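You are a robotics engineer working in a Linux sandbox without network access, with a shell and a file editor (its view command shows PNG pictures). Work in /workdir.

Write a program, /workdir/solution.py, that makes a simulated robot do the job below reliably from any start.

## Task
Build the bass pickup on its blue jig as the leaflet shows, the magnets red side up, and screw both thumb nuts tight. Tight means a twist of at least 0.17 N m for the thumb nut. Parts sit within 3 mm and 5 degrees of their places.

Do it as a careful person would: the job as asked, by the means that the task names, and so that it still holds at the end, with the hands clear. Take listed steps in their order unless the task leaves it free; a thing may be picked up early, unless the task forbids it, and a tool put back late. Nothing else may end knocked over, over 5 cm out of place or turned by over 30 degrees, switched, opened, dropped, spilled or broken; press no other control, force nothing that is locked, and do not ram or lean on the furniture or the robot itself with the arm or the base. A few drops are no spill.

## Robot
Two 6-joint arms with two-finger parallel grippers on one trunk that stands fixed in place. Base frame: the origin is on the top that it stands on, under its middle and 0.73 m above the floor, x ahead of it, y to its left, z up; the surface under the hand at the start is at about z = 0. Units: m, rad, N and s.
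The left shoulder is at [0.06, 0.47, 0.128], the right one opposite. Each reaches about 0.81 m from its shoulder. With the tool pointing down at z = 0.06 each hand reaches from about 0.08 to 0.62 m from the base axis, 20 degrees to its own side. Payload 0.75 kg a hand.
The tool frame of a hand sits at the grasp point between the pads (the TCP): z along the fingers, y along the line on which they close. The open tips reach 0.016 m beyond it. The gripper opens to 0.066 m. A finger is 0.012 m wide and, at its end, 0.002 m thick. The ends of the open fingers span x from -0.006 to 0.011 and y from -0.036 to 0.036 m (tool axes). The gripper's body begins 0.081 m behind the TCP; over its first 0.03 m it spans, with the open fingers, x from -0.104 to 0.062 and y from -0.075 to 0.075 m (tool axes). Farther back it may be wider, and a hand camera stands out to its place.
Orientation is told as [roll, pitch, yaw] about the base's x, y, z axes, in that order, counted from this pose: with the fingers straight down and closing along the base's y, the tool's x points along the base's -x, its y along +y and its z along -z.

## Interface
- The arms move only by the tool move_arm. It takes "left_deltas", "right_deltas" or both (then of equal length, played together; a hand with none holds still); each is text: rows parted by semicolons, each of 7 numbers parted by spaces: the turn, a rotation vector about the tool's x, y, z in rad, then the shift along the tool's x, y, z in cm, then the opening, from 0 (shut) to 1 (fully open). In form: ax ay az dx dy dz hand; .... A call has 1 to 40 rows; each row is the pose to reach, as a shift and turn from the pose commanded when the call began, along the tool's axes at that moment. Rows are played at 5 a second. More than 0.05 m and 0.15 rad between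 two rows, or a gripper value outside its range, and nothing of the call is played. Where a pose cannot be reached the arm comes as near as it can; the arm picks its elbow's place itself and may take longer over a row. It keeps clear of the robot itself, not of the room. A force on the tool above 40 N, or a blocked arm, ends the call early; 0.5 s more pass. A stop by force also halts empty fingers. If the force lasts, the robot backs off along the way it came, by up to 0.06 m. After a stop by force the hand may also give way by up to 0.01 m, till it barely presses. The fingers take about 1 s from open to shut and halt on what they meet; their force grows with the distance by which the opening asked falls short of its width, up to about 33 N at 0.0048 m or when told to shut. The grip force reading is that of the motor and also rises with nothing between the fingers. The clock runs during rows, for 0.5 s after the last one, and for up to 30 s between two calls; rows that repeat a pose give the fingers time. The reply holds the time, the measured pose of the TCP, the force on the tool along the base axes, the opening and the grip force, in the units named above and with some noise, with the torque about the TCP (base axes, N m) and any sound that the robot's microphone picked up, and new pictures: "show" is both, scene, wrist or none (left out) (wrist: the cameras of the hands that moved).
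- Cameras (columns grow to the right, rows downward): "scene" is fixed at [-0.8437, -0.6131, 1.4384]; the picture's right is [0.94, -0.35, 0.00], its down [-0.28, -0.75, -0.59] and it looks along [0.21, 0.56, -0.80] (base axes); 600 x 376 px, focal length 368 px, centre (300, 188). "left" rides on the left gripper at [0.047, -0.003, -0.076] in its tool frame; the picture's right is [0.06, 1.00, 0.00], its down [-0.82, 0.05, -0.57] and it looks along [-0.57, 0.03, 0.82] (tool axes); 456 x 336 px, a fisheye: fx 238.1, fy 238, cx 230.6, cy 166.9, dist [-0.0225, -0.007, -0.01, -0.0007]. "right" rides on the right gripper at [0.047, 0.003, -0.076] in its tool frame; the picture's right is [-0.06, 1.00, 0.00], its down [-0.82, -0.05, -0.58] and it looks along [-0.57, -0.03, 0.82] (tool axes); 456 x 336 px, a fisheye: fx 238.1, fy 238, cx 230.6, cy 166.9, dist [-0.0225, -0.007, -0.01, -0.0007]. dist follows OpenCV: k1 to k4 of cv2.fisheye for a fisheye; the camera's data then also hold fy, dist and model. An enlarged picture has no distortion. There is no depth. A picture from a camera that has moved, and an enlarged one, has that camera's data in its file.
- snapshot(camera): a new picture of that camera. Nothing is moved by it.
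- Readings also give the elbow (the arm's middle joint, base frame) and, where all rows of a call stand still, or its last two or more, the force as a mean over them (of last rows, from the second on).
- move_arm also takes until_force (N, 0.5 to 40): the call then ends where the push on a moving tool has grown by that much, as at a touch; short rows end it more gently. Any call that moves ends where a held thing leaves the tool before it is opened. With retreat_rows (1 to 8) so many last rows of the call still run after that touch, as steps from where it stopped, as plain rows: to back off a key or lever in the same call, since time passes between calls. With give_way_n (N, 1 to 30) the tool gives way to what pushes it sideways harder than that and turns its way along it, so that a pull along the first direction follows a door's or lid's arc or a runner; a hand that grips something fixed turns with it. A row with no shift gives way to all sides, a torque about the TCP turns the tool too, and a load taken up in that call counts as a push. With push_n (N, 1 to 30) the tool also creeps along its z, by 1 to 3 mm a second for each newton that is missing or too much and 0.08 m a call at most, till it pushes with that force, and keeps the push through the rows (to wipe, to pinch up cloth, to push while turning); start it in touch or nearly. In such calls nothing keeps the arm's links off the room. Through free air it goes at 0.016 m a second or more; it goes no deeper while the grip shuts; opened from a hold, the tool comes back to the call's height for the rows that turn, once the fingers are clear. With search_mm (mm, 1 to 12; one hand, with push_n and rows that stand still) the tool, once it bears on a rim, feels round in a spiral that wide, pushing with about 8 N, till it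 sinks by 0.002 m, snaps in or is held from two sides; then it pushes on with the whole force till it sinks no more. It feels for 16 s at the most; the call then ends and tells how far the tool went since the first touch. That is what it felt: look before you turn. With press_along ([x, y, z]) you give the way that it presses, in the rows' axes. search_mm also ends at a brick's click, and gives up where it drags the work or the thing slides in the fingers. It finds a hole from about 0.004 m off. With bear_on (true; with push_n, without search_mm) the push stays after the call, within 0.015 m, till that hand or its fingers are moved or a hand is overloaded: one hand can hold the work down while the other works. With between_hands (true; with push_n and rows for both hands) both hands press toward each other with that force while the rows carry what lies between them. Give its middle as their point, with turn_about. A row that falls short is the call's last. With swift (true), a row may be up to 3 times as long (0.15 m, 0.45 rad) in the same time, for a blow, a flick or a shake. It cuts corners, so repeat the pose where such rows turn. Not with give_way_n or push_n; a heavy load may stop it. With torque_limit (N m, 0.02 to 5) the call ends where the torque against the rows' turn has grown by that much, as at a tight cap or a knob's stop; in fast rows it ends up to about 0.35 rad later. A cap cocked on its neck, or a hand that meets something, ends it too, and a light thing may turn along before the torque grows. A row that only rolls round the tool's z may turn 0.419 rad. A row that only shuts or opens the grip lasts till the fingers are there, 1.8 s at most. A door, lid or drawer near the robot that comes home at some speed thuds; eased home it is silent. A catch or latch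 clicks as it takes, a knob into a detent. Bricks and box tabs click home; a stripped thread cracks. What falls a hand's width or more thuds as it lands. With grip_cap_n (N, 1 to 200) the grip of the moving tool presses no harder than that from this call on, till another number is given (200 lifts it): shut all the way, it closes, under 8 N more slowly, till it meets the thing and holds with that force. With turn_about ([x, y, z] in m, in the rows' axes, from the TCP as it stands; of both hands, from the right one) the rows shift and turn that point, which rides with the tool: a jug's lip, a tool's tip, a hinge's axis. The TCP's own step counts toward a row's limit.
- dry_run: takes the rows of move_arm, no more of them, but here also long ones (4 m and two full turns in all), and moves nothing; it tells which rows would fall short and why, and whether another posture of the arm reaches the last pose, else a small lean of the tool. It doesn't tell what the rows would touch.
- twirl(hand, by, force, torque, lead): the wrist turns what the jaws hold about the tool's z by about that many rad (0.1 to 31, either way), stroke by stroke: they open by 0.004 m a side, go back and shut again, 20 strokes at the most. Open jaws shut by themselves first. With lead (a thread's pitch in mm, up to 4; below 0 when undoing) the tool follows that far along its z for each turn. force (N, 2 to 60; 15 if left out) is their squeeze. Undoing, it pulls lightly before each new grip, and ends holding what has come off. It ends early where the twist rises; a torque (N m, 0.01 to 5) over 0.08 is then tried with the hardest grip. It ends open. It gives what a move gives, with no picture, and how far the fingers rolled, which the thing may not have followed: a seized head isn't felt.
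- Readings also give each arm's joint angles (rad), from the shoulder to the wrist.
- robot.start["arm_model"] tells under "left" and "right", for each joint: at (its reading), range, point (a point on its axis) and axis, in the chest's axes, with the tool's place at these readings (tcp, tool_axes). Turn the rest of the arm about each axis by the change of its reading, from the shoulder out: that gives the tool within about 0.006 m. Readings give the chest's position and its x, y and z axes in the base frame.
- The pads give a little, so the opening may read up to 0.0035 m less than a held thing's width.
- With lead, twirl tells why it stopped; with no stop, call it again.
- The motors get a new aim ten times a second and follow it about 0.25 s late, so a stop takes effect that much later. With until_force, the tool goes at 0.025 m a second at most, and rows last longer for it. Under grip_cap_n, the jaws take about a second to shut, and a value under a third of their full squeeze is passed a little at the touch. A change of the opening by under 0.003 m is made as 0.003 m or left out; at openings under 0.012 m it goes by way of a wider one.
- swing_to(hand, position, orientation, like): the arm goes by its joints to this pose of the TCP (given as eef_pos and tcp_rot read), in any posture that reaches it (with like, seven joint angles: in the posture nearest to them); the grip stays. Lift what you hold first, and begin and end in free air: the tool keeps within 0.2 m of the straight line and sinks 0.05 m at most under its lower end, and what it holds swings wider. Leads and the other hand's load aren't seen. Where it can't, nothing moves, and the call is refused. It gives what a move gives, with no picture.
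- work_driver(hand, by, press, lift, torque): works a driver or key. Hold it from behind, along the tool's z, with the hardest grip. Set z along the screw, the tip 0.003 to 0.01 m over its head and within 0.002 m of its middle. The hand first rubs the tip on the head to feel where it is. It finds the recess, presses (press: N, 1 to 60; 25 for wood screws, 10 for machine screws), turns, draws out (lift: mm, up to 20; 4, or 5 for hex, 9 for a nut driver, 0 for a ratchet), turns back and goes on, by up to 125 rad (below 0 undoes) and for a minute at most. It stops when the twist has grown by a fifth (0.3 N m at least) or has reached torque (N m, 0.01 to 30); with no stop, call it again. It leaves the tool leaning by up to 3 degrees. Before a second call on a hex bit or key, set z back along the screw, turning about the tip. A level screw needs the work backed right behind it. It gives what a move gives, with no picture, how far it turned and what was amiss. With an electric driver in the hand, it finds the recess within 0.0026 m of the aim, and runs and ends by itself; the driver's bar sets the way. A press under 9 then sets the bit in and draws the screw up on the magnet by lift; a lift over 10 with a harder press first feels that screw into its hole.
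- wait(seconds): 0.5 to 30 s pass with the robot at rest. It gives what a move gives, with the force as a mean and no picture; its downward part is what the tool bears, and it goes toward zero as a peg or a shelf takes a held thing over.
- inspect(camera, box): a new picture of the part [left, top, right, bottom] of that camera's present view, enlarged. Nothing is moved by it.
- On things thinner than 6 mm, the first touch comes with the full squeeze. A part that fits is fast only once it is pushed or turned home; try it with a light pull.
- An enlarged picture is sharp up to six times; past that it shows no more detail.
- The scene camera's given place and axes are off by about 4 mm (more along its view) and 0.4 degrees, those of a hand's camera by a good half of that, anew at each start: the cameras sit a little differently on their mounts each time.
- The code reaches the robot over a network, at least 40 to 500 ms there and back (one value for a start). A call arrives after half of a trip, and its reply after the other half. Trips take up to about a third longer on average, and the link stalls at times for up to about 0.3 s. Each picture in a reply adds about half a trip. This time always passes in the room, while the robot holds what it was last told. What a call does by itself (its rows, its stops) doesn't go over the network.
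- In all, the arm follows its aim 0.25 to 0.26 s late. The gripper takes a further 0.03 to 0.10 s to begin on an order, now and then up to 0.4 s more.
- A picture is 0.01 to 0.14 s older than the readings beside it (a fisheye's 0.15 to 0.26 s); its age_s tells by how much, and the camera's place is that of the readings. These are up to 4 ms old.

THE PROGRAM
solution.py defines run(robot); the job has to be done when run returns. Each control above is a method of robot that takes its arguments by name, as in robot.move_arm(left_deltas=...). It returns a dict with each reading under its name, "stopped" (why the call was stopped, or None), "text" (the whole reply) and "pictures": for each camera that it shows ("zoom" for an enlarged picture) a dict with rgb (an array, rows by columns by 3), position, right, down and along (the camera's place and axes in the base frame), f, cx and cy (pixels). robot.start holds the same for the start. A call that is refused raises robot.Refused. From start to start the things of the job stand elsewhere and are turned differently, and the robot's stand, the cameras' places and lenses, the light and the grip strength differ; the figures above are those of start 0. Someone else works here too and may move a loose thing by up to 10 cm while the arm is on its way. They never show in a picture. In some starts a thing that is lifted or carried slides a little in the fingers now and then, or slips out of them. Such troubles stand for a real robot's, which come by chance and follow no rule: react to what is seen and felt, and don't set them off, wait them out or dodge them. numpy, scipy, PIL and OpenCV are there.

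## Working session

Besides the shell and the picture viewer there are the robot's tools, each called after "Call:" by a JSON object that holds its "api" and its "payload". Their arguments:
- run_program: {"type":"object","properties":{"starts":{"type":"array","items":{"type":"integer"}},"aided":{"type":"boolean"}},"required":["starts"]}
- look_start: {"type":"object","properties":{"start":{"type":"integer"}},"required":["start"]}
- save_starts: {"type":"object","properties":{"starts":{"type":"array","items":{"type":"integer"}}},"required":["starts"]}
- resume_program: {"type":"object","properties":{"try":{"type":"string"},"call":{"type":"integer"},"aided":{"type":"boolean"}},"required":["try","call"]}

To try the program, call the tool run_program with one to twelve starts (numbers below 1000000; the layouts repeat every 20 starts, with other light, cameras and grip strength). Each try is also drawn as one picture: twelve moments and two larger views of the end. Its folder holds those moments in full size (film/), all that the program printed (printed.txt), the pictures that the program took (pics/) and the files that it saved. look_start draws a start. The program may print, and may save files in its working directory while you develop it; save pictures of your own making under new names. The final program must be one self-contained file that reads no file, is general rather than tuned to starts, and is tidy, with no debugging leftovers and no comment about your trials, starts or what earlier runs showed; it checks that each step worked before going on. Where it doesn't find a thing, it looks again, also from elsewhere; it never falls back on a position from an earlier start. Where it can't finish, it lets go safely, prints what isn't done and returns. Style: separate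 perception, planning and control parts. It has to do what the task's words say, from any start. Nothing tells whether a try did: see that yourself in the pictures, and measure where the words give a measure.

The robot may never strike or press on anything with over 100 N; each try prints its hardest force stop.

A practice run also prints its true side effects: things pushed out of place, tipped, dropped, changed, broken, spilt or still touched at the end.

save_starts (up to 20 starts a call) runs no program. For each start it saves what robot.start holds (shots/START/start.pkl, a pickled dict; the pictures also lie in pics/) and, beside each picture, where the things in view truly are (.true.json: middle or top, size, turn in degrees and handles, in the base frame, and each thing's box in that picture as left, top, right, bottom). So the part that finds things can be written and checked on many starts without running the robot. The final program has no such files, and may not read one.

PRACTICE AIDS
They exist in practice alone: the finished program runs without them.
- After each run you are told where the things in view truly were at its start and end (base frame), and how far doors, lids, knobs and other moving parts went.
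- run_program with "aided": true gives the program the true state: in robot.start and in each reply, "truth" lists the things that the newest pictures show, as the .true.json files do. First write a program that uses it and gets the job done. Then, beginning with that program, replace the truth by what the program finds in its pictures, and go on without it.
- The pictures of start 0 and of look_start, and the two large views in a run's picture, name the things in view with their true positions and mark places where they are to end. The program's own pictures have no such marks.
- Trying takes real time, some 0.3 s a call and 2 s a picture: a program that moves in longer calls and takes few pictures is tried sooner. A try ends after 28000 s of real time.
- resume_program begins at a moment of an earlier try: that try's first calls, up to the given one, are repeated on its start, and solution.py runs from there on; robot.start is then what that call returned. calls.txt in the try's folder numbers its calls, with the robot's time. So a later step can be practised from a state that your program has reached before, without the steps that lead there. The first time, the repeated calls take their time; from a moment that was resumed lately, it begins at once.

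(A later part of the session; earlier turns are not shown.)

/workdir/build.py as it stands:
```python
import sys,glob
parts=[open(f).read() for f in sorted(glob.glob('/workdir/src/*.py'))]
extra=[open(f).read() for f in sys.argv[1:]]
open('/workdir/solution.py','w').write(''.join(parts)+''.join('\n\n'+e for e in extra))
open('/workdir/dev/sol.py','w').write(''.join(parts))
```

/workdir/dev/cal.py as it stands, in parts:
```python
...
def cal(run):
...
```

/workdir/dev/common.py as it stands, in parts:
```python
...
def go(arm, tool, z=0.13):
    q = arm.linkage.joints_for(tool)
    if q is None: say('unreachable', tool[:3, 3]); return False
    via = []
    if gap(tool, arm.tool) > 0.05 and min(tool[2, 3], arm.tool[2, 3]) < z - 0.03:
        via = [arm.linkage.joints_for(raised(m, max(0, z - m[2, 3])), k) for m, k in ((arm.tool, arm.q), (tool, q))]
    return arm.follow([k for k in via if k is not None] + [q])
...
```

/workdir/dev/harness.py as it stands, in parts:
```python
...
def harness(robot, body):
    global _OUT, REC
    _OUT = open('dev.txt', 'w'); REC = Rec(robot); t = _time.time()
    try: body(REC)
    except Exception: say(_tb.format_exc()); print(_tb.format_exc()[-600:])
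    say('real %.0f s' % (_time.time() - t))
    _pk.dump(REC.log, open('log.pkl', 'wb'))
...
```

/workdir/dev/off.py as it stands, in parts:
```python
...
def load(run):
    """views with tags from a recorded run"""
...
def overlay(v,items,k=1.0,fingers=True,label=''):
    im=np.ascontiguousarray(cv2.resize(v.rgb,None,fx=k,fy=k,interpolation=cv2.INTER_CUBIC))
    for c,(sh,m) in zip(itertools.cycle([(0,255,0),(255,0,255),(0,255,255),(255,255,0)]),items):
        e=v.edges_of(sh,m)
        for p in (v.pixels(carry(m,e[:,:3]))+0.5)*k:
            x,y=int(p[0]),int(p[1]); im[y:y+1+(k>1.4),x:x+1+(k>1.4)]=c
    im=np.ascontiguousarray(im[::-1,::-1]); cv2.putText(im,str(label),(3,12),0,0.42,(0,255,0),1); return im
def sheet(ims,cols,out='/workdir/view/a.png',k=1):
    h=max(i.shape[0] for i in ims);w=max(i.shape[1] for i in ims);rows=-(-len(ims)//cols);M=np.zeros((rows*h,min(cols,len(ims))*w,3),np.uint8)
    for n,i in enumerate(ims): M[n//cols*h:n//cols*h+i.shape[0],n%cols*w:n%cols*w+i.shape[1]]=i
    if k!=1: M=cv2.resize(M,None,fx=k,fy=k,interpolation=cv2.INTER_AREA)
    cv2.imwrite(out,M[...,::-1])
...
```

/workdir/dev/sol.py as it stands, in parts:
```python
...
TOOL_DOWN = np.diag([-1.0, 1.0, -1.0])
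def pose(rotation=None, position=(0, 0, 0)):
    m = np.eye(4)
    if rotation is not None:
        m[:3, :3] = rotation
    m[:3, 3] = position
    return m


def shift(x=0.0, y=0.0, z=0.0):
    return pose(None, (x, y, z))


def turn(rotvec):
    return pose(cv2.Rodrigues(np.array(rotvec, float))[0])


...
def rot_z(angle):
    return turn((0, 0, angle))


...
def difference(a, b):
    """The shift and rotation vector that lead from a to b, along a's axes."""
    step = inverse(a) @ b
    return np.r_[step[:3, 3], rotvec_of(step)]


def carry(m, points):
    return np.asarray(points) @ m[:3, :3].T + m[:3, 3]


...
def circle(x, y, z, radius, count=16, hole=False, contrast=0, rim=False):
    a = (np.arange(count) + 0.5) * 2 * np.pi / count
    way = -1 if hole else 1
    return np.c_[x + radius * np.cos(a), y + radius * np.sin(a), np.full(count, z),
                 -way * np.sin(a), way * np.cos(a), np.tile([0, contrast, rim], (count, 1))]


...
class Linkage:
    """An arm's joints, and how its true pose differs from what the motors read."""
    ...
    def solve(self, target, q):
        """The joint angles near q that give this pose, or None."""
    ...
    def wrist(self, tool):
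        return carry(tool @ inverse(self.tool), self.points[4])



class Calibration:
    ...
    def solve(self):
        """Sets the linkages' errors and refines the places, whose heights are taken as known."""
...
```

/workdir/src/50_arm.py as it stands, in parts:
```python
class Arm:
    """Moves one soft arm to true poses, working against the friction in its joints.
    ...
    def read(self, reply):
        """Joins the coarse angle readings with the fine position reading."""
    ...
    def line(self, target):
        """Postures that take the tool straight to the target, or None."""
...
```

```bash
cd /workdir/dev; cat > a.py <<'E'
import pickle,numpy as np
np.set_printoptions(linewidth=200,suppress=True,precision=1)
o=pickle.load(open('/workdir/runs/011_start2/out.pkl','rb'))
f=lambda v:' '.join('%5.1f'%(x*1e3) for x in v)
for i,(tag,t,dq,q,p) in enumerate(o):
    if tag=='tiny' and i%5: continue
    print('%-6s %4.1f|'%(tag,np.sum(dq)*1e3),f(q[0]),'|',f(p[0]),'||',f(q[1]),'|',f(p[1]))
E
python3 a.py
```

```text
dither  0.0|  -0.1   1.9   0.7  -2.4   2.2  -0.9 |  -0.0   0.9  -1.0 ||   0.3   2.9   1.0  -0.7   1.2  -3.4 |  -0.5  -0.5  -1.4
dither  0.0|   0.1   3.5   0.7   2.5  -3.0  -0.2 |  -0.2  -0.5  -1.7 ||   0.4  -0.0   3.2  -1.3  -0.1   3.7 |  -0.7  -0.8  -0.9
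dither  0.0|   1.1   3.3   1.7   0.1   2.3   4.3 |  -1.1   0.6  -1.9 ||   2.5  -0.1   2.6  -1.3   3.5   0.2 |  -1.6  -0.6  -0.7
dither  0.0|   0.7   2.3   3.0   0.9  -7.0  -2.5 |  -0.1  -0.6  -1.8 ||  -0.5   2.9   0.6  -2.0   2.7   4.9 |  -0.2  -1.0  -1.3
tiny    0.9|   0.5   2.6   2.4   0.8  -1.1  -2.7 |  -0.7   0.3  -1.8 ||  -0.4   2.9   0.3  -1.9   2.8   4.9 |  -0.2  -0.9  -1.2
tiny   -2.7|   0.7   2.3   0.8   1.3   4.1  -2.1 |  -1.1   0.6  -1.2 ||  -0.2   2.8  -0.3  -1.9   1.3   5.0 |   0.1  -0.5  -1.0
tiny    0.4|   0.5   2.1   0.1   1.3   4.2  -2.2 |  -0.9   0.5  -0.9 ||  -0.2   1.4   1.0  -1.6  -1.7   5.0 |   0.2  -0.3  -0.8
tiny   -0.7|   0.8   2.3   0.1   0.6   3.6  -2.0 |  -0.8   0.4  -1.0 ||  -0.2   1.4   0.2  -1.6   0.2   5.0 |   0.1  -0.4  -0.6
tiny   -1.3|   0.5   2.6  -1.4   0.7   7.2  -2.1 |  -0.9   0.7  -0.7 ||   0.1   1.3  -0.0  -1.9   0.3   5.2 |   0.1  -0.3  -0.5
tiny   -1.7|   0.1   1.7  -1.5   1.1   6.5  -2.4 |  -0.7   0.6  -0.3 ||   0.1   1.1  -0.5  -1.9   0.4   5.2 |   0.2  -0.2  -0.3
tiny   -0.9|   0.0   1.7  -1.1   0.9   3.0  -2.4 |  -0.3   0.2  -0.4 ||   0.4   0.8   0.2  -2.4  -0.6   5.4 |   0.2  -0.2  -0.4
tiny   -0.3|   0.3   1.8  -2.0   0.4   5.9  -2.2 |  -0.5   0.4  -0.2 ||   0.4   0.6   0.1  -2.4  -0.4   5.4 |   0.2  -0.2  -0.3
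dither  0.0|  -0.2   5.4   0.3  -0.2   4.1  -2.4 |  -0.6   1.0  -2.4 ||  -0.9   2.4  -1.2  -0.9  -3.3   4.0 |   1.0   0.3  -0.6
dither  0.0|  -2.0   3.1   2.7   0.6  -0.8  -0.9 |   0.1   1.1  -2.1 ||   0.0   0.7   2.6   1.9  -0.6   3.3 |  -0.8  -0.3  -1.0
dither  0.0|   0.7   5.5   0.0   0.8   3.0  -0.6 |  -0.8   0.4  -2.4 ||  -0.8   1.8   1.5  -0.5  -3.2   3.0 |   0.3  -0.2  -1.1
dither  0.0|   0.5   4.4  -0.4   1.3  -3.0  -2.7 |  -0.0  -0.7  -1.8 ||  -0.3   4.7  -1.8  -1.4  -2.0   3.4 |   0.8   0.3  -1.3
ramp2   1.0|   0.7   4.3   0.2   0.7  -4.6  -2.5 |   0.1  -0.8  -1.9 ||  -0.3   4.3  -0.9  -1.4  -2.6   3.4 |   0.7   0.2  -1.4
ramp2   2.0|   0.9   3.8   0.6   1.4   0.7  -2.5 |  -0.8  -0.0  -1.8 ||  -0.5   4.0  -0.5  -1.5  -4.3   3.3 |   0.9   0.3  -1.4
ramp2   3.0|   0.8   3.5   1.0   1.4  -0.0  -2.6 |  -0.7  -0.0  -1.8 ||  -0.3   4.1  -0.3  -1.4  -4.3   3.4 |   0.8   0.3  -1.5
ramp2   4.0|   0.8   3.6   0.9   1.6  -1.0  -2.7 |  -0.6  -0.2  -1.8 ||  -0.1   4.0   0.2  -1.8  -4.3   3.6 |   0.7   0.2  -1.5
ramp2   5.0|   0.8   3.5   1.3   1.4  -0.6  -2.6 |  -0.7  -0.0  -1.9 ||   0.4   3.5   1.6   1.1  -3.9   3.7 |  -0.2   0.3  -1.8
ramp2   6.0|   0.8   3.7   1.4   1.4  -0.7  -2.6 |  -0.7  -0.0  -2.0 ||   0.2   3.3   2.2   1.0  -3.8   3.6 |  -0.3   0.1  -1.9
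ramp2   7.0|  -0.0   3.2   3.6   1.2  -0.5  -3.0 |  -0.8   0.8  -2.4 ||   0.8   3.3   3.7   0.7  -4.0   4.0 |  -0.7  -0.1  -2.3
ramp2   8.0|  -0.3   3.3   3.8   1.1   0.0  -3.1 |  -0.8   1.0  -2.5 ||   0.4   3.5   3.8   1.4  -3.6   4.2 |  -0.8  -0.2  -2.4
ramp2   9.0|  -0.1   3.1   4.1   1.2  -0.1  -3.0 |  -0.9   1.0  -2.5 ||   0.3   3.1   4.8   1.3  -4.0   4.1 |  -0.9  -0.4  -2.5
ramp2  10.0|  -0.0   3.3   4.2   0.7   0.2  -3.4 |  -0.9   1.1  -2.6 ||  -0.3   3.0   7.9   1.0  -7.6   3.9 |  -0.9  -0.8  -3.3
ramp2  11.0|   0.3   2.3   9.6   1.2  -4.5  -3.3 |  -1.5   1.5  -3.7 ||  -0.3   3.3   7.5  -4.5   2.0   5.0 |  -1.4  -2.8  -3.3
ramp2  12.0|   0.4   2.1  10.0   1.2  -4.4  -3.3 |  -1.6   1.6  -3.7 ||  -0.2   3.5   7.3  -4.4   1.9   5.1 |  -1.4  -2.7  -3.3
dither  0.0|   0.2   3.1   1.7   0.5   1.0  -1.8 |  -0.6   0.6  -1.8 ||   0.9   4.7  -1.1  -1.1   1.4   6.4 |  -0.2   0.0  -1.5
dither  0.0|  -0.1   2.9   2.1  -2.7   0.5  -0.3 |  -0.1   1.0  -1.8 ||   0.9   3.4   0.3  -1.6  -2.4   5.0 |   0.1   0.2  -1.4
ramp4  -1.0|   0.1   3.1   1.4  -2.9   0.2   0.8 |   0.1   0.8  -1.7 ||   0.9   3.2   0.2  -1.6  -2.3   5.0 |   0.1   0.2  -1.3
ramp4  -2.0|   0.2   3.2   1.2  -2.8   0.1   0.8 |   0.1   0.7  -1.7 ||   0.9   3.2   0.2  -1.6  -2.3   5.0 |   0.1   0.2  -1.3
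ramp4  -3.0|  -0.2   3.2   1.5  -2.0  -4.3   1.5 |   0.6   0.1  -1.8 ||   0.9   3.2   0.2  -1.6  -2.3   5.0 |   0.1   0.2  -1.3
ramp4  -4.0|  -0.2   3.2   1.5  -2.0  -4.3   1.5 |   0.6   0.1  -1.8 ||   0.7   3.1  -0.0  -1.7  -2.2   5.0 |   0.2   0.2  -1.2
ramp4  -5.0|  -0.1   3.2   1.5  -2.0  -4.6   1.5 |   0.6  -0.0  -1.8 ||   0.9   3.3  -0.2  -1.6  -2.3   5.0 |   0.2   0.3  -1.2
ramp4  -6.0|  -0.1   3.1   1.4  -2.0  -4.4   1.5 |   0.6  -0.0  -1.7 ||   0.5   3.0   0.2  -1.5  -3.6   4.8 |   0.4   0.3  -1.2
ramp4  -7.0|  -0.0   3.0   1.1  -1.9  -4.4   1.6 |   0.6  -0.1  -1.6 ||   0.5   3.0   0.2  -1.5  -3.6   4.8 |   0.4   0.3  -1.2
ramp4  -8.0|   0.2   2.7   0.9  -0.9  -8.5   1.5 |   0.9  -1.0  -1.4 ||   0.6   2.9   0.4  -1.2 -10.3   4.8 |   1.2   1.3  -1.2
ramp4  -9.0|   0.2   2.5   0.8  -0.9  -8.3   1.5 |   0.9  -1.0  -1.3 ||   0.5   2.4   1.0  -1.2 -10.7   4.8 |   1.2   1.2  -1.2
ramp4  -10.0|   0.3   2.7   0.6  -0.9  -8.4   1.6 |   0.9  -1.1  -1.3 ||   0.5   2.4   1.0  -1.2 -10.7   4.8 |   1.2   1.2  -1.2
ramp4  -11.0|  -0.0   2.5   0.5  -0.0  -8.3   1.3 |   0.8  -1.1  -1.2 ||   0.7   2.4   1.1  -1.8  -9.5   5.0 |   1.0   1.0  -1.2
ramp4  -12.0|  -0.0   2.9  -0.4  -0.0  -7.7   1.2 |   1.0  -1.2  -1.1 ||   0.9   2.8   0.5  -1.7  -9.0   5.0 |   1.1   1.1  -1.2
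dither  0.0|   0.1   8.1  -4.4   2.3   7.3   1.9 |  -0.7   0.1  -2.3 ||  -0.5   4.5   1.9  -0.1  -1.6   3.0 |  -0.2  -0.5  -2.2
dither  0.0|   0.3   5.3   1.0   0.0  -3.0  -0.6 |  -0.0  -0.1  -2.6 ||   0.1   3.3   0.9  -1.8  -4.3   2.1 |   0.5   0.1  -1.5
ramp3   1.0|   0.3   5.2   1.0   0.0  -2.8  -0.6 |  -0.0  -0.1  -2.5 ||   0.1   2.9   1.4  -1.8  -4.3   2.1 |   0.4   0.0  -1.5
ramp3   2.0|   0.3   5.0   0.9   0.0  -2.7  -0.6 |  -0.0  -0.1  -2.4 ||   0.1   2.9   1.4  -1.8  -4.3   2.1 |   0.4   0.0  -1.5
ramp3   3.0|   0.4   4.9   0.6   0.1  -2.7  -0.6 |  -0.0  -0.2  -2.3 ||  -0.1   2.8   1.6  -1.8  -4.2   2.1 |   0.4  -0.1  -1.5
ramp3   4.0|   0.4   4.9   0.6   0.1  -2.7  -0.6 |  -0.0  -0.2  -2.3 ||   0.1   2.6   1.7  -1.8  -4.2   2.1 |   0.3  -0.1  -1.5
ramp3   5.0|   0.5   4.6   0.7   0.1  -2.5  -0.5 |  -0.1  -0.2  -2.2 ||  -0.1   2.2   2.7   1.9   2.0   2.3 |  -1.2  -0.8  -1.6
ramp3   6.0|   0.5   4.6   0.7   0.1  -2.5  -0.5 |  -0.1  -0.2  -2.2 ||  -0.1   2.4   2.1   1.9   3.0   2.3 |  -1.2  -0.8  -1.5
ramp3   7.0|   0.4   5.0   0.5   4.4   1.9   1.2 |  -1.2  -0.0  -2.3 ||   0.0   2.3   1.8   2.0   3.1   2.3 |  -1.2  -0.7  -1.4
ramp3   8.0|   0.4   4.9   0.4   5.3   2.0   1.0 |  -1.3  -0.1  -2.2 ||  -0.1   2.4   1.7   1.9   3.0   2.3 |  -1.1  -0.7  -1.4
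ramp3   9.0|   0.5   5.1  -0.4   5.4   2.7   1.0 |  -1.3  -0.2  -2.1 ||  -0.2   3.0   0.5   9.0   2.6  -0.2 |  -1.7   0.5  -1.3
ramp3  10.0|   0.5   5.0  -0.5   5.4   2.8   1.0 |  -1.3  -0.2  -2.0 ||  -0.3   3.1   0.4   8.9   2.6  -0.3 |  -1.6   0.5  -1.3
ramp3  11.0|   0.6   4.9  -0.7   5.4   2.8   1.1 |  -1.3  -0.3  -1.9 ||  -0.5   2.9   0.3   9.3   2.7  -1.5 |  -1.6   0.5  -1.2
ramp3  12.0|   0.7   5.0  -0.9   5.5   2.7   1.1 |  -1.3  -0.4  -1.9 ||  -0.4   2.8   0.4   8.7   2.1  -1.3 |  -1.5   0.5  -1.2
dither  0.0|   1.8   2.9  -0.5  -2.4   3.3   3.6 |  -0.6   0.3  -1.1 ||  -0.4   1.6   5.1  -1.1  -2.1   2.3 |  -0.7  -1.2  -2.0
dither  0.0|   4.2   3.5   1.7  -1.0  -0.4   3.5 |  -1.7  -0.5  -2.0 ||  -2.7   3.9   2.1  -1.6  -0.0  -2.3 |   0.3  -1.5  -2.1
ramp0   1.0|   4.1   3.9   0.8  -1.0   0.2   3.5 |  -1.5  -0.6  -1.9 ||  -2.6   3.9   1.9  -1.6   1.1  -2.3 |   0.2  -1.6  -2.0
ramp0   2.0|   4.1   3.9   0.8  -1.0   0.2   3.5 |  -1.5  -0.6  -1.9 ||  -2.5   3.8   1.6  -1.5   1.2  -2.2 |   0.2  -1.5  -1.9
ramp0   3.0|   4.1   3.7   0.7  -1.0   0.3   3.5 |  -1.5  -0.6  -1.8 ||  -2.3   3.8   1.2  -1.9   1.2  -2.0 |   0.3  -1.4  -1.8
ramp0   4.0|   4.3   3.5   1.1  -0.8  -1.0   3.5 |  -1.5  -0.8  -1.8 ||  -2.3   4.0   1.0  -1.4   1.1  -1.1 |   0.3  -1.3  -1.8
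ramp0   5.0|   4.5   3.5   1.1  -1.1  -1.0   3.7 |  -1.5  -0.8  -1.8 ||  -2.1   3.5   1.2  -1.1   0.8  -2.1 |   0.2  -1.2  -1.7
ramp0   6.0|   4.7   3.5   1.0  -1.0  -1.1   3.8 |  -1.6  -0.9  -1.8 ||  -1.5   3.5   1.3  -1.6  -2.1  -1.7 |   0.5  -0.7  -1.7
ramp0   7.0|   4.7   3.5   1.0  -1.0  -1.1   3.8 |  -1.6  -0.9  -1.8 ||  -1.4   3.4   1.4  -1.5  -2.0  -1.7 |   0.4  -0.7  -1.7
ramp0   8.0|   8.8   3.4   1.1  -4.1  -1.1   5.4 |  -2.6  -1.6  -1.8 ||   1.6   3.2   1.7  -1.5  -1.9  -1.6 |  -0.5   0.0  -1.7
ramp0   9.0|   9.3   3.5   1.1  -4.3  -1.1   4.6 |  -2.7  -1.7  -1.8 ||   1.5   2.9   1.8  -0.9  -2.3  -1.8 |  -0.5   0.1  -1.6
ramp0  10.0|  11.2   3.8   0.9  -5.0  -1.4   5.7 |  -3.3  -2.2  -1.9 ||   5.0   3.2   1.7  -1.8  -3.7  -1.9 |  -1.1   1.1  -1.7
ramp0  11.0|  11.3   3.7   1.0  -4.9  -1.3   5.7 |  -3.4  -2.2  -1.9 ||   5.0   3.2   1.7  -1.8  -3.7  -1.9 |  -1.1   1.1  -1.7
ramp0  12.0|  11.6   3.5   1.1  -4.8  -1.4   5.9 |  -3.5  -2.3  -1.8 ||   7.2   3.3   0.8  -1.7  -3.7   0.2 |  -1.5   1.9  -1.5
dither  0.0|   4.7   4.5  -1.5  -2.8   3.4   6.6 |  -1.5  -0.6  -1.5 ||  -1.2   3.2   1.8   0.9  -3.7  -2.0 |   0.2  -0.2  -1.7
dither  0.0|   3.3   5.8  -0.7   0.6  -0.8   2.8 |  -1.1  -1.0  -2.3 ||   0.1   2.3   1.2   0.5  -3.9  -2.3 |   0.1   0.3  -1.2
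ramp1   2.0|   3.3   5.3  -0.3   0.4  -2.8   2.8 |  -0.9  -1.2  -2.2 ||   0.3   2.0   1.4  -0.0  -4.4  -2.1 |   0.1   0.3  -1.2
ramp1   4.0|   3.6   5.3  -0.3   0.1   0.8   3.0 |  -1.4  -0.7  -2.2 ||   0.3   1.9   2.1  -0.0  -8.9  -2.1 |   0.6   0.8  -1.3
ramp1   6.0|   3.6   5.7  -0.9   0.1   1.7   3.0 |  -1.4  -0.7  -2.2 ||   0.5   2.0   1.9  -0.2  -1.6  -2.0 |  -0.4  -0.2  -1.3
ramp1   8.0|   3.6   5.3  -0.3   0.1   0.8   3.0 |  -1.4  -0.7  -2.2 ||  -0.1   2.3   1.8   0.6  -2.5  -1.4 |  -0.2  -0.1  -1.4
ramp1  10.0|   3.3   5.7  -0.7   0.6  -0.2   2.8 |  -1.2  -0.9  -2.3 ||  -0.0   2.7   1.7  -0.0  -2.1  -1.3 |  -0.2  -0.2  -1.5
ramp1  12.0|   3.5   5.8  -0.4  -0.1  -1.3   3.0 |  -1.1  -1.0  -2.4 ||  -0.0   4.2   1.7   0.3  -5.5  -1.3 |   0.2   0.3  -2.1
ramp1  14.0|   4.1   5.4   1.3  -0.0  -6.5   3.3 |  -1.0  -1.6  -2.7 ||  -0.3   6.6   1.8  -0.2  -5.2  -1.4 |   0.2   0.0  -3.0
ramp1  16.0|   4.0   7.3   1.8  -2.7  -4.8   3.7 |  -0.9  -0.8  -3.7 ||  -0.2   6.8   2.3  -0.1  -6.1  -1.3 |   0.2   0.1  -3.2
ramp1  18.0|   4.2   7.7   1.9  -1.4  -5.4   3.6 |  -1.1  -1.1  -3.9 ||  -0.5   9.1   3.1   0.1  -6.3  -1.5 |   0.0  -0.2  -4.3
ramp1  20.0|   4.5   6.9   4.0  -1.4  -9.3   3.7 |  -1.1  -1.3  -4.1 ||  -0.6   9.6   3.2   0.9  -6.1  -1.3 |  -0.1  -0.2  -4.5
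ramp1  22.0|   3.8  15.1   4.1  -1.4   0.2   3.4 |  -2.2   0.7  -7.7 ||  -0.3  13.4   3.1   0.2  -6.2  -1.5 |  -0.2  -0.3  -5.9
ramp1  24.0|   3.7  15.6   3.9  -0.9  -0.9   3.3 |  -2.1   0.5  -7.9 ||  -0.3  15.9   3.3   0.9  -5.6  -1.6 |  -0.5  -0.4  -6.9
dither  0.0|   5.0   2.9   1.7   2.3  -1.6   4.8 |  -2.3  -1.3  -1.7 ||  -1.7   2.1   7.6   1.1  -9.5  -1.3 |  -0.1  -0.8  -2.9
dither  0.0|   4.3   3.6   2.3  -1.3  -1.3   3.6 |  -1.6  -0.5  -2.2 ||   1.0   3.2   5.4   1.0  -5.3   2.0 |  -1.0  -0.2  -2.7
```

```bash
cd /workdir
cd dev; cat > a.py <<'E'
import pickle,glob,numpy as np
seen=0
for f in sorted(glob.glob('/workdir/runs/*/printed.txt')):
    t=open(f).read()
    if 'short' in t or 'reach' in t: print(f,t[:1500])
log=pickle.load(open('/workdir/runs/010_start2/log.pkl','rb'));n=0
for name,kw,r in log[1:]:
    if name=='mark':continue
    n+=1
    if n in(82,84,92): print(n,name,r['stopped'],r['text'][:420].replace('\n',' | '),'...',r['text'][-300:].replace('\n',' | '),[k for k in r if 'left' not in k])
print(log[0][2]['arm_model']['left'])
E
python3 a.py
```

```text
/workdir/runs/006_start0/printed.txt [0.14, 0.237, 0.09] [0, -0.3, 0] left hand would fall short: row 1 (row 1: the arm would meet the robot's body; short by 0.039 m and 0.052 rad; no clear posture reaches the last pose from here; it does with the tool turned by [-0.175, 0.192, -0.052] rad about the base axes) ['stopped', 'left hand would fall short', 'truth', 'pictures']
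[0.14, 0.237, 0.09] [0, 0, 0] every row is in reach ['stopped', 'every row is in reach', 'truth', 'pictures']
[0.14, 0.237, 0.03] [0, 0, 1.57] every row is in reach ['stopped', 'every row is in reach', 'truth', 'pictures']
[0.13, 0.0, 0.03] [0, 0, 0] left hand would fall short: row 1 (row 1: the arm would meet the robot's body; short by 0.058 m and 0.0 rad; no clear posture reaches the last pose from here; it does with the tool turned by [-0.192, 0.192, 0.0] rad about the base axes) ['stopped', 'left hand would fall short', 'truth', 'pictures']
[0.13, 0.0, 0.03] [0, 0, -1.57] left hand would fall short: row 1 (row 1: the arm would meet the robot's body; short by 0.059 m and 0.279 rad; no clear posture reaches the last pose from here; it does with the tool turned by [0.0, 0.262, 0.0] rad about the base axes) ['stopped', 'left hand would fall short', 'truth', 'pictures']
[0.13, 0.0, 0.03] [0, 0, 1.57] left hand would fall short: row 1 (row 1: the arm would meet the robot's body; short by 0.058 m and 0.279 rad; no clear posture reaches the last pose from here; it does with the tool turned by [-0.192, 0.192, 0.0] rad about the base axes) ['stopped'
/workdir/runs/006_start21/printed.txt [0.14, 0.237, 0.09] [0, -0.3, 0] left hand would fall short: row 1 (row 1: the arm would meet the robot's body; short by 0.039 m and 0.052 rad; no clear posture reaches the last pose from here; it does with the tool turned by [-0.175, 0.192, -0.052] rad about the base axes) ['stopped', 'left hand would fall short', 'truth', 'pictures']
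[0.14, 0.237, 0.09] [0, 0, 0] every row is in reach ['stopped', 'every row is in reach', 'truth', 'pictures']
[0.14, 0.237, 0.03] [0, 0, 1.57] every row is in reach ['stopped', 'every row is in reach', 'truth', 'pictures']
[0.13, 0.0, 0.03] [0, 0, 0] left hand would fall short: row 1 (row 1: the arm would meet the robot's body; short by 0.056 m and 0.0 rad; no clear posture reaches the last pose from here; it does with the tool turned by [-0.192, 0.192, 0.0] rad about the base axes) ['stopped', 'left hand would fall short', 'truth', 'pictures']
[0.13, 0.0, 0.03] [0, 0, -1.57] left hand would fall short: row 1 (row 1: the arm would meet the robot's body; short by 0.057 m and 0.279 rad; no clear posture reaches the last pose from here; it does with the tool turned by [0.0, 0.262, 0.0] rad about the base axes) ['stopped', 'left hand would fall short', 'truth', 'pictures']
[0.13, 0.0, 0.03] [0, 0, 1.57] left hand would fall short: row 1 (row 1: the arm would meet the robot's body; short by 0.056 m and 0.279 rad; no clear posture reaches the last pose from here; it does with the tool turned by [-0.192, 0.192, 0.0] rad about the base axes) ['stopped'
/workdir/runs/006_start42/printed.txt [0.14, 0.237, 0.09] [0, -0.3, 0] left hand would fall short: row 1 (row 1: the arm would meet the robot's body; short by 0.04 m and 0.052 rad; no clear posture reaches the last pose from here; it does with the tool turned by [-0.175, 0.192, -0.052] rad about the base axes) ['stopped', 'left hand would fall short', 'truth', 'pictures']
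[0.14, 0.237, 0.09] [0, 0, 0] every row is in reach ['stopped', 'every row is in reach', 'truth', 'pictures']
[0.14, 0.237, 0.03] [0, 0, 1.57] every row is in reach ['stopped', 'every row is in reach', 'truth', 'pictures']
[0.13, 0.0, 0.03] [0, 0, 0] left hand would fall short: row 1 (row 1: the arm would meet the robot's body; short by 0.056 m and 0.0 rad; no clear posture reaches the last pose from here; it does with the tool turned by [-0.192, 0.192, 0.0] rad about the base axes) ['stopped', 'left hand would fall short', 'truth', 'pictures']
[0.13, 0.0, 0.03] [0, 0, -1.57] left hand would fall short: row 1 (row 1: the arm would meet the robot's body; short by 0.057 m and 0.279 rad; no clear posture reaches the last pose from here; it does with the tool turned by [0.0, 0.262, 0.0] rad about the base axes) ['stopped', 'left hand would fall short', 'truth', 'pictures']
[0.13, 0.0, 0.03] [0, 0, 1.57] left hand would fall short: row 1 (row 1: the arm would meet the robot's body; short by 0.056 m and 0.279 rad; no clear posture reaches the last pose from here; it does with the tool turned by [-0.192, 0.192, 0.0] rad about the base axes) ['stopped',
82 move_arm None time: 156.3 | left_eef_pos: [0.2994, 0.354, 0.22] | left_tcp_rot: [0.03, 0.005, 0.026] | left_ft_force: [0.5, 0.1, -0.6] | left_wrist_torque: [-0.01, 0.04, -0.04] | left_gripper_width: 0.066 | left_grip_force: 0.1 | left_joint angles: [0.468, -0.293, 0.0, 1.906, -0.024, 1.548, 0.494] | left_elbow: [0.0331, 0.4831, 0.4322] | right_eef_pos: [0.2032, -0.0162, 0.0966] | right_tcp_rot: [-0.098, -0.166, -0.192] | right_ft_force: [-0.1, -1.1, -1 ... t hand out of reach, approached as far as the arm can: row 1 (row 1: the arm would meet the robot's body; short by 0.004 m and 0.105 rad) | right joints allow a turn about the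 tool's z of: [1.047, 0.0] | chest position: [0.0, 0.0001, 0.128] | chest axes: [[1.0, 0.0, 0.0], [0.0, 1.0, 0.0], [0.0, 0.0, 1.0]] ['stopped', 'text', 'time', 'right_eef_pos', 'right_tcp_rot', 'right_ft_force', 'right_wrist_torque', 'right_gripper_width', 'right_grip_force', 'right_joint angles', 'right_elbow', 'right hand out of reach, approached as far as the arm can', "right joints allow a turn about the tool's z of", 'chest position', 'chest axes', 'truth', 'pictures']
84 move_arm None time: 161.1 | left_eef_pos: [0.2994, 0.354, 0.2199] | left_tcp_rot: [0.031, 0.005, 0.026] | left_ft_force: [-0.4, 0.1, 0.4] | left_wrist_torque: [-0.03, 0.03, 0.03] | left_gripper_width: 0.066 | left_grip_force: 0.0 | left_joint angles: [0.468, -0.293, 0.0, 1.908, -0.024, 1.548, 0.494] | left_elbow: [0.0342, 0.4832, 0.4322] | right_eef_pos: [0.1907, -0.1146, 0.1397] | right_tcp_rot: [0.057, -0.058, 1.667] | right_ft_force: [0.7, 3.1, 0.3] ... : 0.066 | right_grip_force: 0.0 | right_joint angles: [1.178, 0.087, 0.0, 1.765, 0.08, 1.267, -0.515] | right_elbow: [0.093, -0.391, 0.4221] | right joints allow a turn about the tool's z of: [3.491, -2.443] | chest position: [0.0, 0.0001, 0.128] | chest axes: [[1.0, 0.0, 0.0], [0.0, 1.0, 0.0], [0.0, 0.0, 1.0]] ['stopped', 'text', 'time', 'right_eef_pos', 'right_tcp_rot', 'right_ft_force', 'right_wrist_torque', 'right_gripper_width', 'right_grip_force', 'right_joint angles', 'right_elbow', "right joints allow a turn about the tool's z of", 'chest position', 'chest axes', 'truth', 'pictures']
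92 move_arm None time: 170.9 | left_eef_pos: [0.2995, 0.3539, 0.2194] | left_tcp_rot: [0.031, 0.007, 0.028] | left_ft_force: [0.4, 0.5, -0.7] | left_wrist_torque: [-0.02, 0.0, 0.02] | left_gripper_width: 0.066 | left_grip_force: 0.1 | left_joint angles: [0.469, -0.291, 0.0, 1.908, -0.024, 1.546, 0.497] | left_elbow: [0.0342, 0.4832, 0.4322] | right_eef_pos: [0.1513, -0.1417, 0.1084] | right_tcp_rot: [-0.068, -0.042, 1.483] | right_ft_force: [0.0, -0.5, -0 ...  hand out of reach, approached as far as the arm can: row 2 (row 2: the arm would meet the robot's body; short by 0.014 m and 0.0 rad) | right joints allow a turn about the tool's z of: [3.142, -2.793] | chest position: [0.0, 0.0001, 0.128] | chest axes: [[1.0, 0.0, 0.0], [0.0, 1.0, 0.0], [0.0, 0.0, 1.0]] ['stopped', 'text', 'time', 'right_eef_pos', 'right_tcp_rot', 'right_ft_force', 'right_wrist_torque', 'right_gripper_width', 'right_grip_force', 'right_joint angles', 'right_elbow', 'right hand out of reach, approached as far as the arm can', "right joints allow a turn about the tool's z of", 'chest position', 'chest axes', 'truth', 'pictures']
{'at': [0.92363, 0.392, 0.0, 1.01683, 0.00087, 1.7565, 0.91822], 'range': [[-3.05433, 3.05433], [-1.81514, 1.22173], [0.0, 0.0], [0.03491, 3.10669], [-3.05433, 3.05433], [-1.8326, 2.19911], [-3.05433, 3.05433]], 'point': [[0.06, 0.47, -0.048], [0.06, 0.47, 0.0], [0.06, 0.47, 0.0], [0.1623, 0.3346, 0.2545], [0.2813, 0.1772, 0.2868], [0.3408, 0.0984, 0.3029], [0.3392, 0.1004, 0.1982]], 'axis': [[0.0, 0.0, -1.0], [0.7978, 0.6029, 0.0], [0.0, 0.0, 0.0], [0.7978, 0.6029, 0.0], [-0.595, 0.7874, -0.1612], [0.7979, 0.6028, -0.0008], [0.015, -0.0185, 0.9997]], 'slides': [False, False, False, False, False, False, False], 'tcp': [0.3379, 0.1021, 0.1032], 'tool_axes': [[-0.9999, 0.0047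, 0.0143], [0.005, 0.9998, 0.0185], [-0.0142, 0.0185, -0.9997]]}
```

```bash
cd /workdir; cat > dev/e9.py <<'E'
def body(robot):
    L, R = Arm(robot, 'left'), Arm(robot, 'right')
    seed = int(abs(robot.start['left_eef_pos'][0]) * 1e4); rng = np.random.default_rng(seed); out = []
    arm, other, s = (L, R, 1) if seed % 2 else (R, L, -1)
    go(other, shift(0.3, -s * 0.45, 0.22) @ pose(TOOL_DOWN))
    for block_ in range(8):
        yaw0 = -s * rng.uniform(-0.5, 2.8)
        go(arm, shift(0.32, s * 0.15, 0.2) @ rot_z(yaw0) @ pose(TOOL_DOWN))
        for k in range(70):
            tg = shift(rng.uniform(0.08, 0.26), s * rng.uniform(-0.12, 0.4), rng.uniform(0.02, 0.25)) @ turn(np.r_[rng.normal(size=2) * 0.3, 0]) @ rot_z(yaw0 + rng.uniform(-1, 1)) @ pose(TOOL_DOWN)
            q = arm.linkage.solve(tg, arm.q)
            if q is None or (q < arm.linkage.limits[:, 0] + .05).any() or (q > arm.linkage.limits[:, 1] - .05).any(): continue
            d = difference(arm.sent, tg)
            r = robot.dry_run(**{arm.side + '_deltas': ' '.join('%.4f' % v for v in (*d[3:], *d[:3] * 100, 1))})
            out.append((arm.side, arm.q.copy(), q, tg, r['text']))
    _pk.dump((out, {k: v for k, v in robot.start.items()}), open('out.pkl', 'wb')); robot.log.clear()
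def run(robot): harness(robot, body)
E
python3 build.py dev/harness.py dev/common.py dev/e9.py
cd dev; cat > a.py <<'E'
from cal import *
st,arms,V,P,rec=cal('009_start0')
W=[v for v in V if v.tag=='survey']
print(len(W),[ (v.side,v.eye.round(2).tolist()) for v in W])
sheet([overlay(v,[],label=i) for i,v in enumerate(W)],6,k=0.6)
E
python3 a.py
```

```text
16 [('left', [0.17, 0.31, 0.3]), ('left', [0.17, 0.11, 0.3]), ('left', [0.32, 0.11, 0.31]), ('left', [0.32, 0.31, 0.3]), ('left', [0.46, 0.3, 0.3]), ('left', [0.46, 0.12, 0.31]), ('left', [0.32, 0.11, 0.3]), ('left', [0.31, 0.31, 0.3]), ('right', [0.17, -0.28, 0.3]), ('right', [0.17, -0.08, 0.3]), ('right', [0.32, -0.08, 0.3]), ('right', [0.32, -0.28, 0.3]), ('right', [0.46, -0.28, 0.3]), ('right', [0.47, -0.1, 0.3]), ('right', [0.32, -0.08, 0.3]), ('right', [0.31, -0.28, 0.3])]
```

Call:
{"api": "run_program", "payload": {"starts": [2,3,4]}}

```text
start 2: the program ran to its end; ended at 108 s after 515 calls; force stops 0; side effects: none; picture: runs/012_start2/film.png
truly, at the start (base frame, m): baseplate middle [0.23, 0.24, 0.021], turned -90.0 degrees; spacer frame middle [0.315, 0.24, 0.024], turned -90.0 degrees; bar magnet middle [0.388, 0.275, 0.023], turned -90.0 degrees; bar magnet middle [0.388, 0.205, 0.023], turned -90.0 degrees; wound coil middle [0.154, -0.126, 0.011], turned 98.0 degrees; wound coil middle [0.274, -0.17, 0.025], turned -90.0 degrees; pole piece middle [0.43, -0.237, 0.025], turned 38.0 degrees; pole piece middle [0.395, 0.006, 0.025], turned 110.0 degrees; pole piece middle [0.244, -0.21, 0.025], turned -23.0 degrees; pole piece middle [0.337, -0.29, 0.025], turned -120.0 degrees; pole piece middle [0.475, -0.249, 0.025], turned -26.0 degrees; pole piece middle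 [0.478, -0.019, 0.025], turned -90.0 degrees; pole piece middle [0.439, -0.105, 0.025], turned 106.0 degrees; pickup cover middle [0.375, 0.357, 0.02], turned -176.0 degrees; thumb nut middle [0.228, -0.027, 0.025], turned -38.0 degrees; thumb nut middle [0.2, 0.115, 0.025], turned 119.0 degrees
truly, at the end (base frame, m): baseplate middle [0.23, 0.24, 0.021], turned -90.0 degrees; spacer frame middle [0.315, 0.24, 0.024], turned -90.0 degrees; bar magnet middle [0.388, 0.275, 0.023], turned -90.0 degrees; bar magnet middle [0.388, 0.205, 0.023], turned -90.0 degrees; wound coil middle [0.154, -0.126, 0.011], turned 98.0 degrees; wound coil middle [0.274, -0.17, 0.025], turned -90.0 degrees; pole piece middle [0.43, -0.237, 0.025], turned 38.0 degrees; pole piece middle [0.395, 0.006, 0.025], turned 110.0 degrees; pole piece middle [0.244, -0.21, 0.025], turned -23.0 degrees; pole piece middle [0.337, -0.29, 0.025], turned -120.0 degrees; pole piece middle [0.478, -0.019, 0.025], turned -90.0 degrees; pole piece middle [0.418, -0.036, 0.025], turned -97.0 degrees; pole piece middle [0.439, -0.105, 0.025], turned 106.0 degrees; pickup cover middle [0.375, 0.357, 0.02], turned -176.0 degrees; thumb nut middle [0.228, -0.027, 0.025], turned -38.0 degrees; thumb nut middle [0.2, 0.115, 0.025], turned 119.0 degrees

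start 3: the program ran to its end; ended at 65 s after 509 calls; force stops 0; side effects: none; picture: runs/012_start3/film.png
truly, at the start (base frame, m): baseplate middle [0.23, 0.19, 0.021], turned -90.0 degrees; spacer frame middle [0.315, 0.19, 0.024], turned -90.0 degrees; bar magnet middle [0.388, 0.225, 0.023], turned -90.0 degrees; bar magnet middle [0.388, 0.155, 0.023], turned -90.0 degrees; wound coil middle [0.162, -0.222, 0.016], turned -174.0 degrees; wound coil middle [0.287, -0.23, 0.022], turned 89.0 degrees; pole piece middle [0.487, 0.069, 0.025], turned 140.0 degrees; pole piece middle [0.203, -0.156, 0.025], turned 83.0 degrees; pole piece middle [0.14, -0.271, 0.013], turned 122.0 degrees; pole piece middle [0.342, -0.377, 0.025], turned -118.0 degrees; pole piece middle [0.46, -0.325, 0.025], turned 172.0 degrees; pole piece middle [0.273, -0.126, 0.025], turned 58.0 degrees; pole piece middle [0.455, -0.183, 0.025], turned -70.0 degrees; pole piece middle [0.479, -0.274, 0.025], turned -53.0 degrees; pickup cover middle [0.428, -0.015, 0.02], turned -90.0 degrees; thumb nut middle [0.143, 0.106, 0.013], turned 7.0 degrees
truly, at the end (base frame, m): baseplate middle [0.23, 0.19, 0.021], turned -90.0 degrees; spacer frame middle [0.315, 0.19, 0.024], turned -90.0 degrees; bar magnet middle [0.388, 0.225, 0.023], turned -90.0 degrees; bar magnet middle [0.388, 0.155, 0.023], turned -90.0 degrees; wound coil middle [0.162, -0.222, 0.016], turned -174.0 degrees; wound coil middle [0.287, -0.23, 0.022], turned 89.0 degrees; pole piece middle [0.487, 0.069, 0.025], turned 140.0 degrees; pole piece middle [0.203, -0.156, 0.025], turned 83.0 degrees; pole piece middle [0.14, -0.271, 0.013], turned 122.0 degrees; pole piece middle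 [0.342, -0.377, 0.025], turned -118.0 degrees; pole piece middle [0.46, -0.325, 0.025], turned 172.0 degrees; pole piece middle [0.273, -0.126, 0.025], turned 58.0 degrees; pole piece middle [0.455, -0.183, 0.025], turned -70.0 degrees; pole piece middle [0.479, -0.274, 0.025], turned -53.0 degrees; pickup cover middle [0.428, -0.015, 0.02], turned -90.0 degrees; thumb nut middle [0.143, 0.106, 0.013], turned 7.0 degrees

start 4: the program ran to its end; ended at 69 s after 499 calls; force stops 0; side effects: none; picture: runs/012_start4/film.png
truly, at the start (base frame, m): baseplate middle [0.23, 0.24, 0.021], turned -90.0 degrees; spacer frame middle [0.315, 0.24, 0.024], turned -90.0 degrees; bar magnet middle [0.388, 0.275, 0.023], turned -90.0 degrees; bar magnet middle [0.388, 0.205, 0.023], turned -90.0 degrees; wound coil middle [0.169, -0.118, 0.017], turned -31.0 degrees; wound coil middle [0.304, -0.091, 0.022], turned 25.0 degrees; pole piece middle [0.183, -0.178, 0.025], turned 173.0 degrees; pole piece middle [0.48, -0.079, 0.025], turned -21.0 degrees; pole piece middle [0.207, -0.27, 0.025], turned 167.0 degrees; pole piece middle [0.262, -0.253, 0.025], turned 4.0 degrees; pole piece middle [0.446, 0.224, 0.025], turned 148.0 degrees; pole piece middle [0.476, -0.276, 0.025], turned -10.0 degrees; pole piece middle [0.43, -0.076, 0.025], turned 50.0 degrees; pole piece middle [0.235, -0.152, 0.025], turned -21.0 degrees; pickup cover middle [0.428, 0.035, 0.02], turned -90.0 degrees; thumb nut middle [0.245, -0.008, 0.025], turned -168.0 degrees
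truly, at the end (base frame, m): baseplate middle [0.23, 0.24, 0.021], turned -90.0 degrees; spacer frame middle [0.315, 0.24, 0.024], turned -90.0 degrees; bar magnet middle [0.388, 0.275, 0.023], turned -90.0 degrees; bar magnet middle [0.388, 0.205, 0.023], turned -90.0 degrees; wound coil middle [0.169, -0.118, 0.017], turned -31.0 degrees; wound coil middle [0.304, -0.091, 0.022], turned 25.0 degrees; pole piece middle [0.183, -0.178, 0.025], turned 173.0 degrees; pole piece middle [0.207, -0.27, 0.025], turned 167.0 degrees; pole piece middle [0.262, -0.253, 0.025], turned 4.0 degrees; pole piece middle [0.446, 0.224, 0.025], turned 148.0 degrees; pole piece middle [0.476, -0.276, 0.025], turned -10.0 degrees; pole piece middle [0.235, -0.152, 0.025], turned -21.0 degrees; pickup cover middle [0.428, 0.035, 0.02], turned -90.0 degrees; thumb nut middle [0.245, -0.008, 0.025], turned -168.0 degrees; thumb nut middle [0.143, 0.002, 0.013], turned -21.0 degrees; teal t-shirt middle [0.29, -0.456, 0.035], its own corners (two of the hem, then the upper outer ends) [[0.285, -0.537, 0.002], [0.267, -0.461, 0.001], [0.388, -0.44, 0.001], [0.217, -0.517, 0.003]], the middle of its top edge [0.343, -0.364, 0.002], 17% lying open
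```

View /workdir/view/a.png

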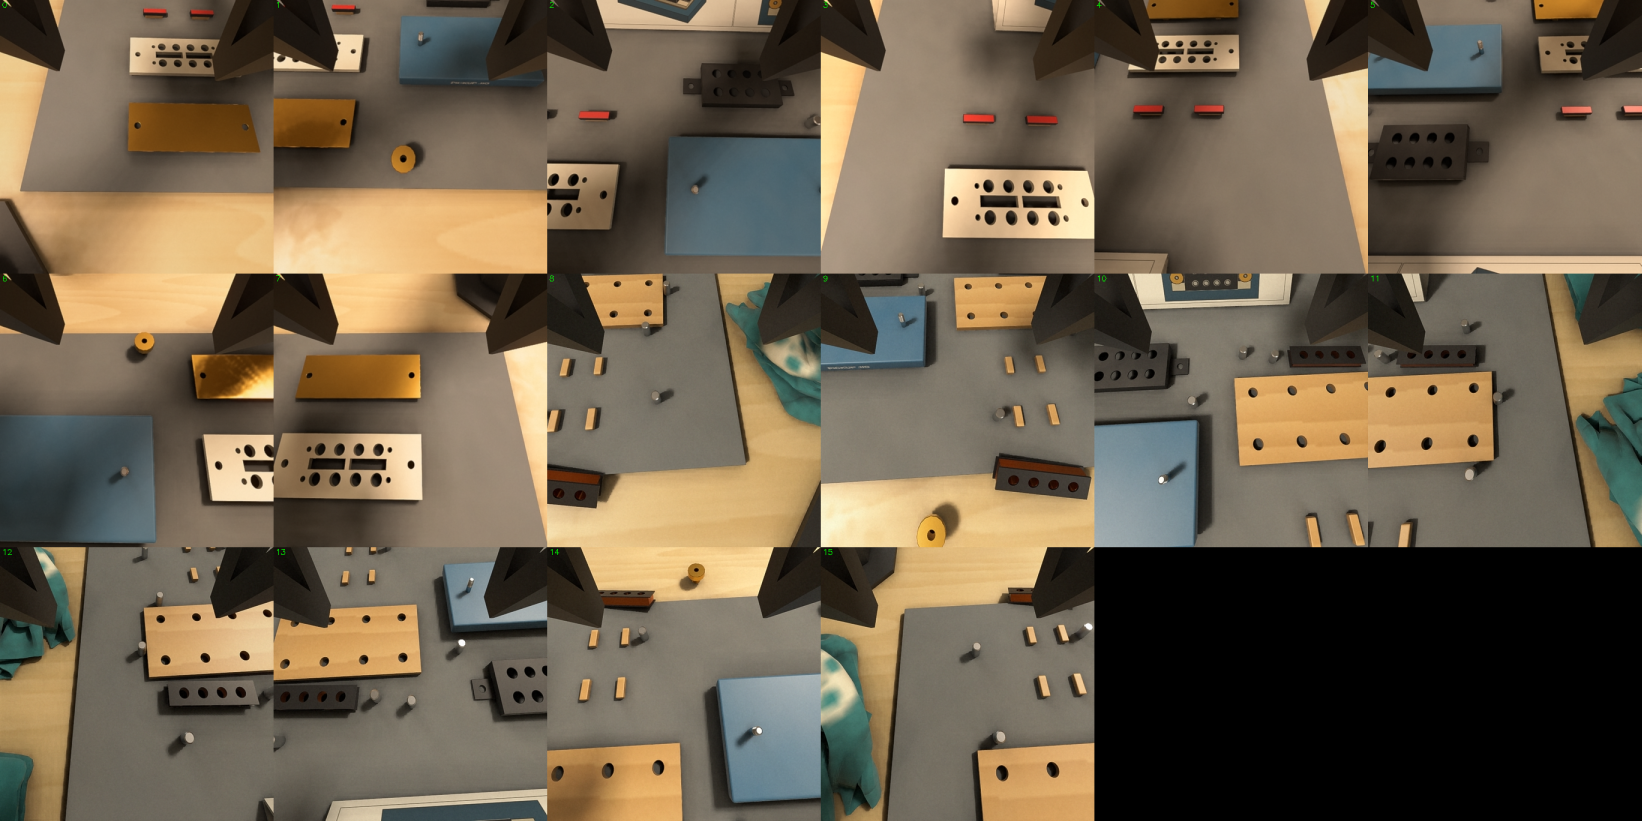

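```bash
cd /workdir/dev; cat > a.py <<'E'
from off import *
import re
from collections import Counter
from scipy.optimize import minimize
S=[]
for k in (2,3,4):
    out,st=pickle.load(open(f'/workdir/runs/012_start{k}/out.pkl','rb'))
    lk=Linkage(st,out[0][0]);print(out[0][0],len(out),Counter(re.sub(r'[-\d.]+','',t)[:110] for *_,t in out).most_common(6))
    for side,q0,q,tg,t in out: S.append((side,lk,q,tg,t))
ok=np.array(['every row' in s[4] for s in S]);body=np.array(["robot's body" in s[4] for s in S])
def pts(s):
    side,lk,q,tg,t=s;w=lk.wrist(tg)
    return dict(tip=carry(tg,[0,0,.016]),tcp=tg[:3,3],body=carry(tg,[0,0,-.1]),mid=carry(tg,[0,0,-.15]),wrist=w,cam=carry(tg,[.047,0,-.076]),dum=carry(tg,[-.09,0,-.1]))
P=[pts(s) for s in S]
import matplotlib; matplotlib.use('Agg'); import matplotlib.pyplot as plt
fig,ax=plt.subplots(2,3,figsize=(15,10))
for a,k in zip(ax[0],('wrist','body','dum')):
    X=np.array([p[k]*[1,1 if s[0]=='left' else -1,1] for p,s in zip(P,S)]);a.scatter(X[ok,1],X[ok,0],s=6,c='g');a.scatter(X[body,1],X[body,0],s=6,c='r');a.set_title(k);a.axis('equal');a.grid()
for a,k in zip(ax[1],('wrist','body','tcp')):
    X=np.array([p[k]*[1,1 if s[0]=='left' else -1,1] for p,s in zip(P,S)]);m=X[:,1]<.15;r=np.hypot(X[:,0],X[:,1]);a.scatter(r[ok&m],X[ok&m,2],s=6,c='g');a.scatter(r[body&m],X[body&m,2],s=6,c='r');a.set_title(k);a.grid()
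plt.tight_layout();plt.savefig('/workdir/view/a.png',dpi=80)
E
python3 a.py
```

```text
right 506 [('every row is in reach', 318), ("right hand would fall short: row  (row : the arm would meet the robot's body; short by  m and  rad; no clear p", 188)]
left 500 [('every row is in reach', 318), ("left hand would fall short: row  (row : the arm would meet the robot's body; short by  m and  rad; no clear po", 182)]
left 490 [('every row is in reach', 312), ("left hand would fall short: row  (row : the arm would meet the robot's body; short by  m and  rad; no clear po", 178)]Traceback (most recent call last):
  File "/workdir/dev/a.py", line 15, in <module>
    import matplotlib; matplotlib.use('Agg'); import matplotlib.pyplot as plt
    ^^^^^^^^^^^^^^^^^
ModuleNotFoundError: No module named 'matplotlib'
```

```bash
cd /workdir/dev; python3 - <<'E'
s=open('a.py').read()
s=s[:s.index('import matplotlib')]+'''
def plot(X,Y,lim):
    im=np.full((400,500,3),255,np.uint8)
    for v in np.arange(-1,1,.05):
        cv2.line(im,(int((v-lim[0])/(lim[1]-lim[0])*500),0),(int((v-lim[0])/(lim[1]-lim[0])*500),400),(220,)*3);cv2.putText(im,'%.2f'%v,(int((v-lim[0])/(lim[1]-lim[0])*500),396),0,.3,(0,0,0))
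        y=int(400-(v-lim[2])/(lim[3]-lim[2])*400);cv2.line(im,(0,y),(500,y),(220,)*3);cv2.putText(im,'%.2f'%v,(0,y),0,.3,(0,0,0))
    for x,y,o in zip(X,Y,ok):
        if np.isfinite(x):cv2.circle(im,(int((x-lim[0])/(lim[1]-lim[0])*500),int(400-(y-lim[2])/(lim[3]-lim[2])*400)),2,(0,150,0) if o else (255,0,0),-1)
    return im
ims=[]
for k in ('wrist','body','dum'):
    X=np.array([p[k]*[1,1 if s[0]=='left' else -1,1] for p,s in zip(P,S)]);ims.append(plot(X[:,1],X[:,0],(-.2,.5,-.1,.46)))
for k in ('wrist','body','tcp'):
    X=np.array([p[k]*[1,1 if s[0]=='left' else -1,1] for p,s in zip(P,S)]);ims.append(plot(np.where(X[:,1]<.15,np.hypot(X[:,0],X[:,1]),np.nan),X[:,2],(0,.4,0,.5)))
sheet(ims,3)
'''
open('a.py','w').write(s)
E
python3 a.py >/dev/null
```

```text
(no output)
```

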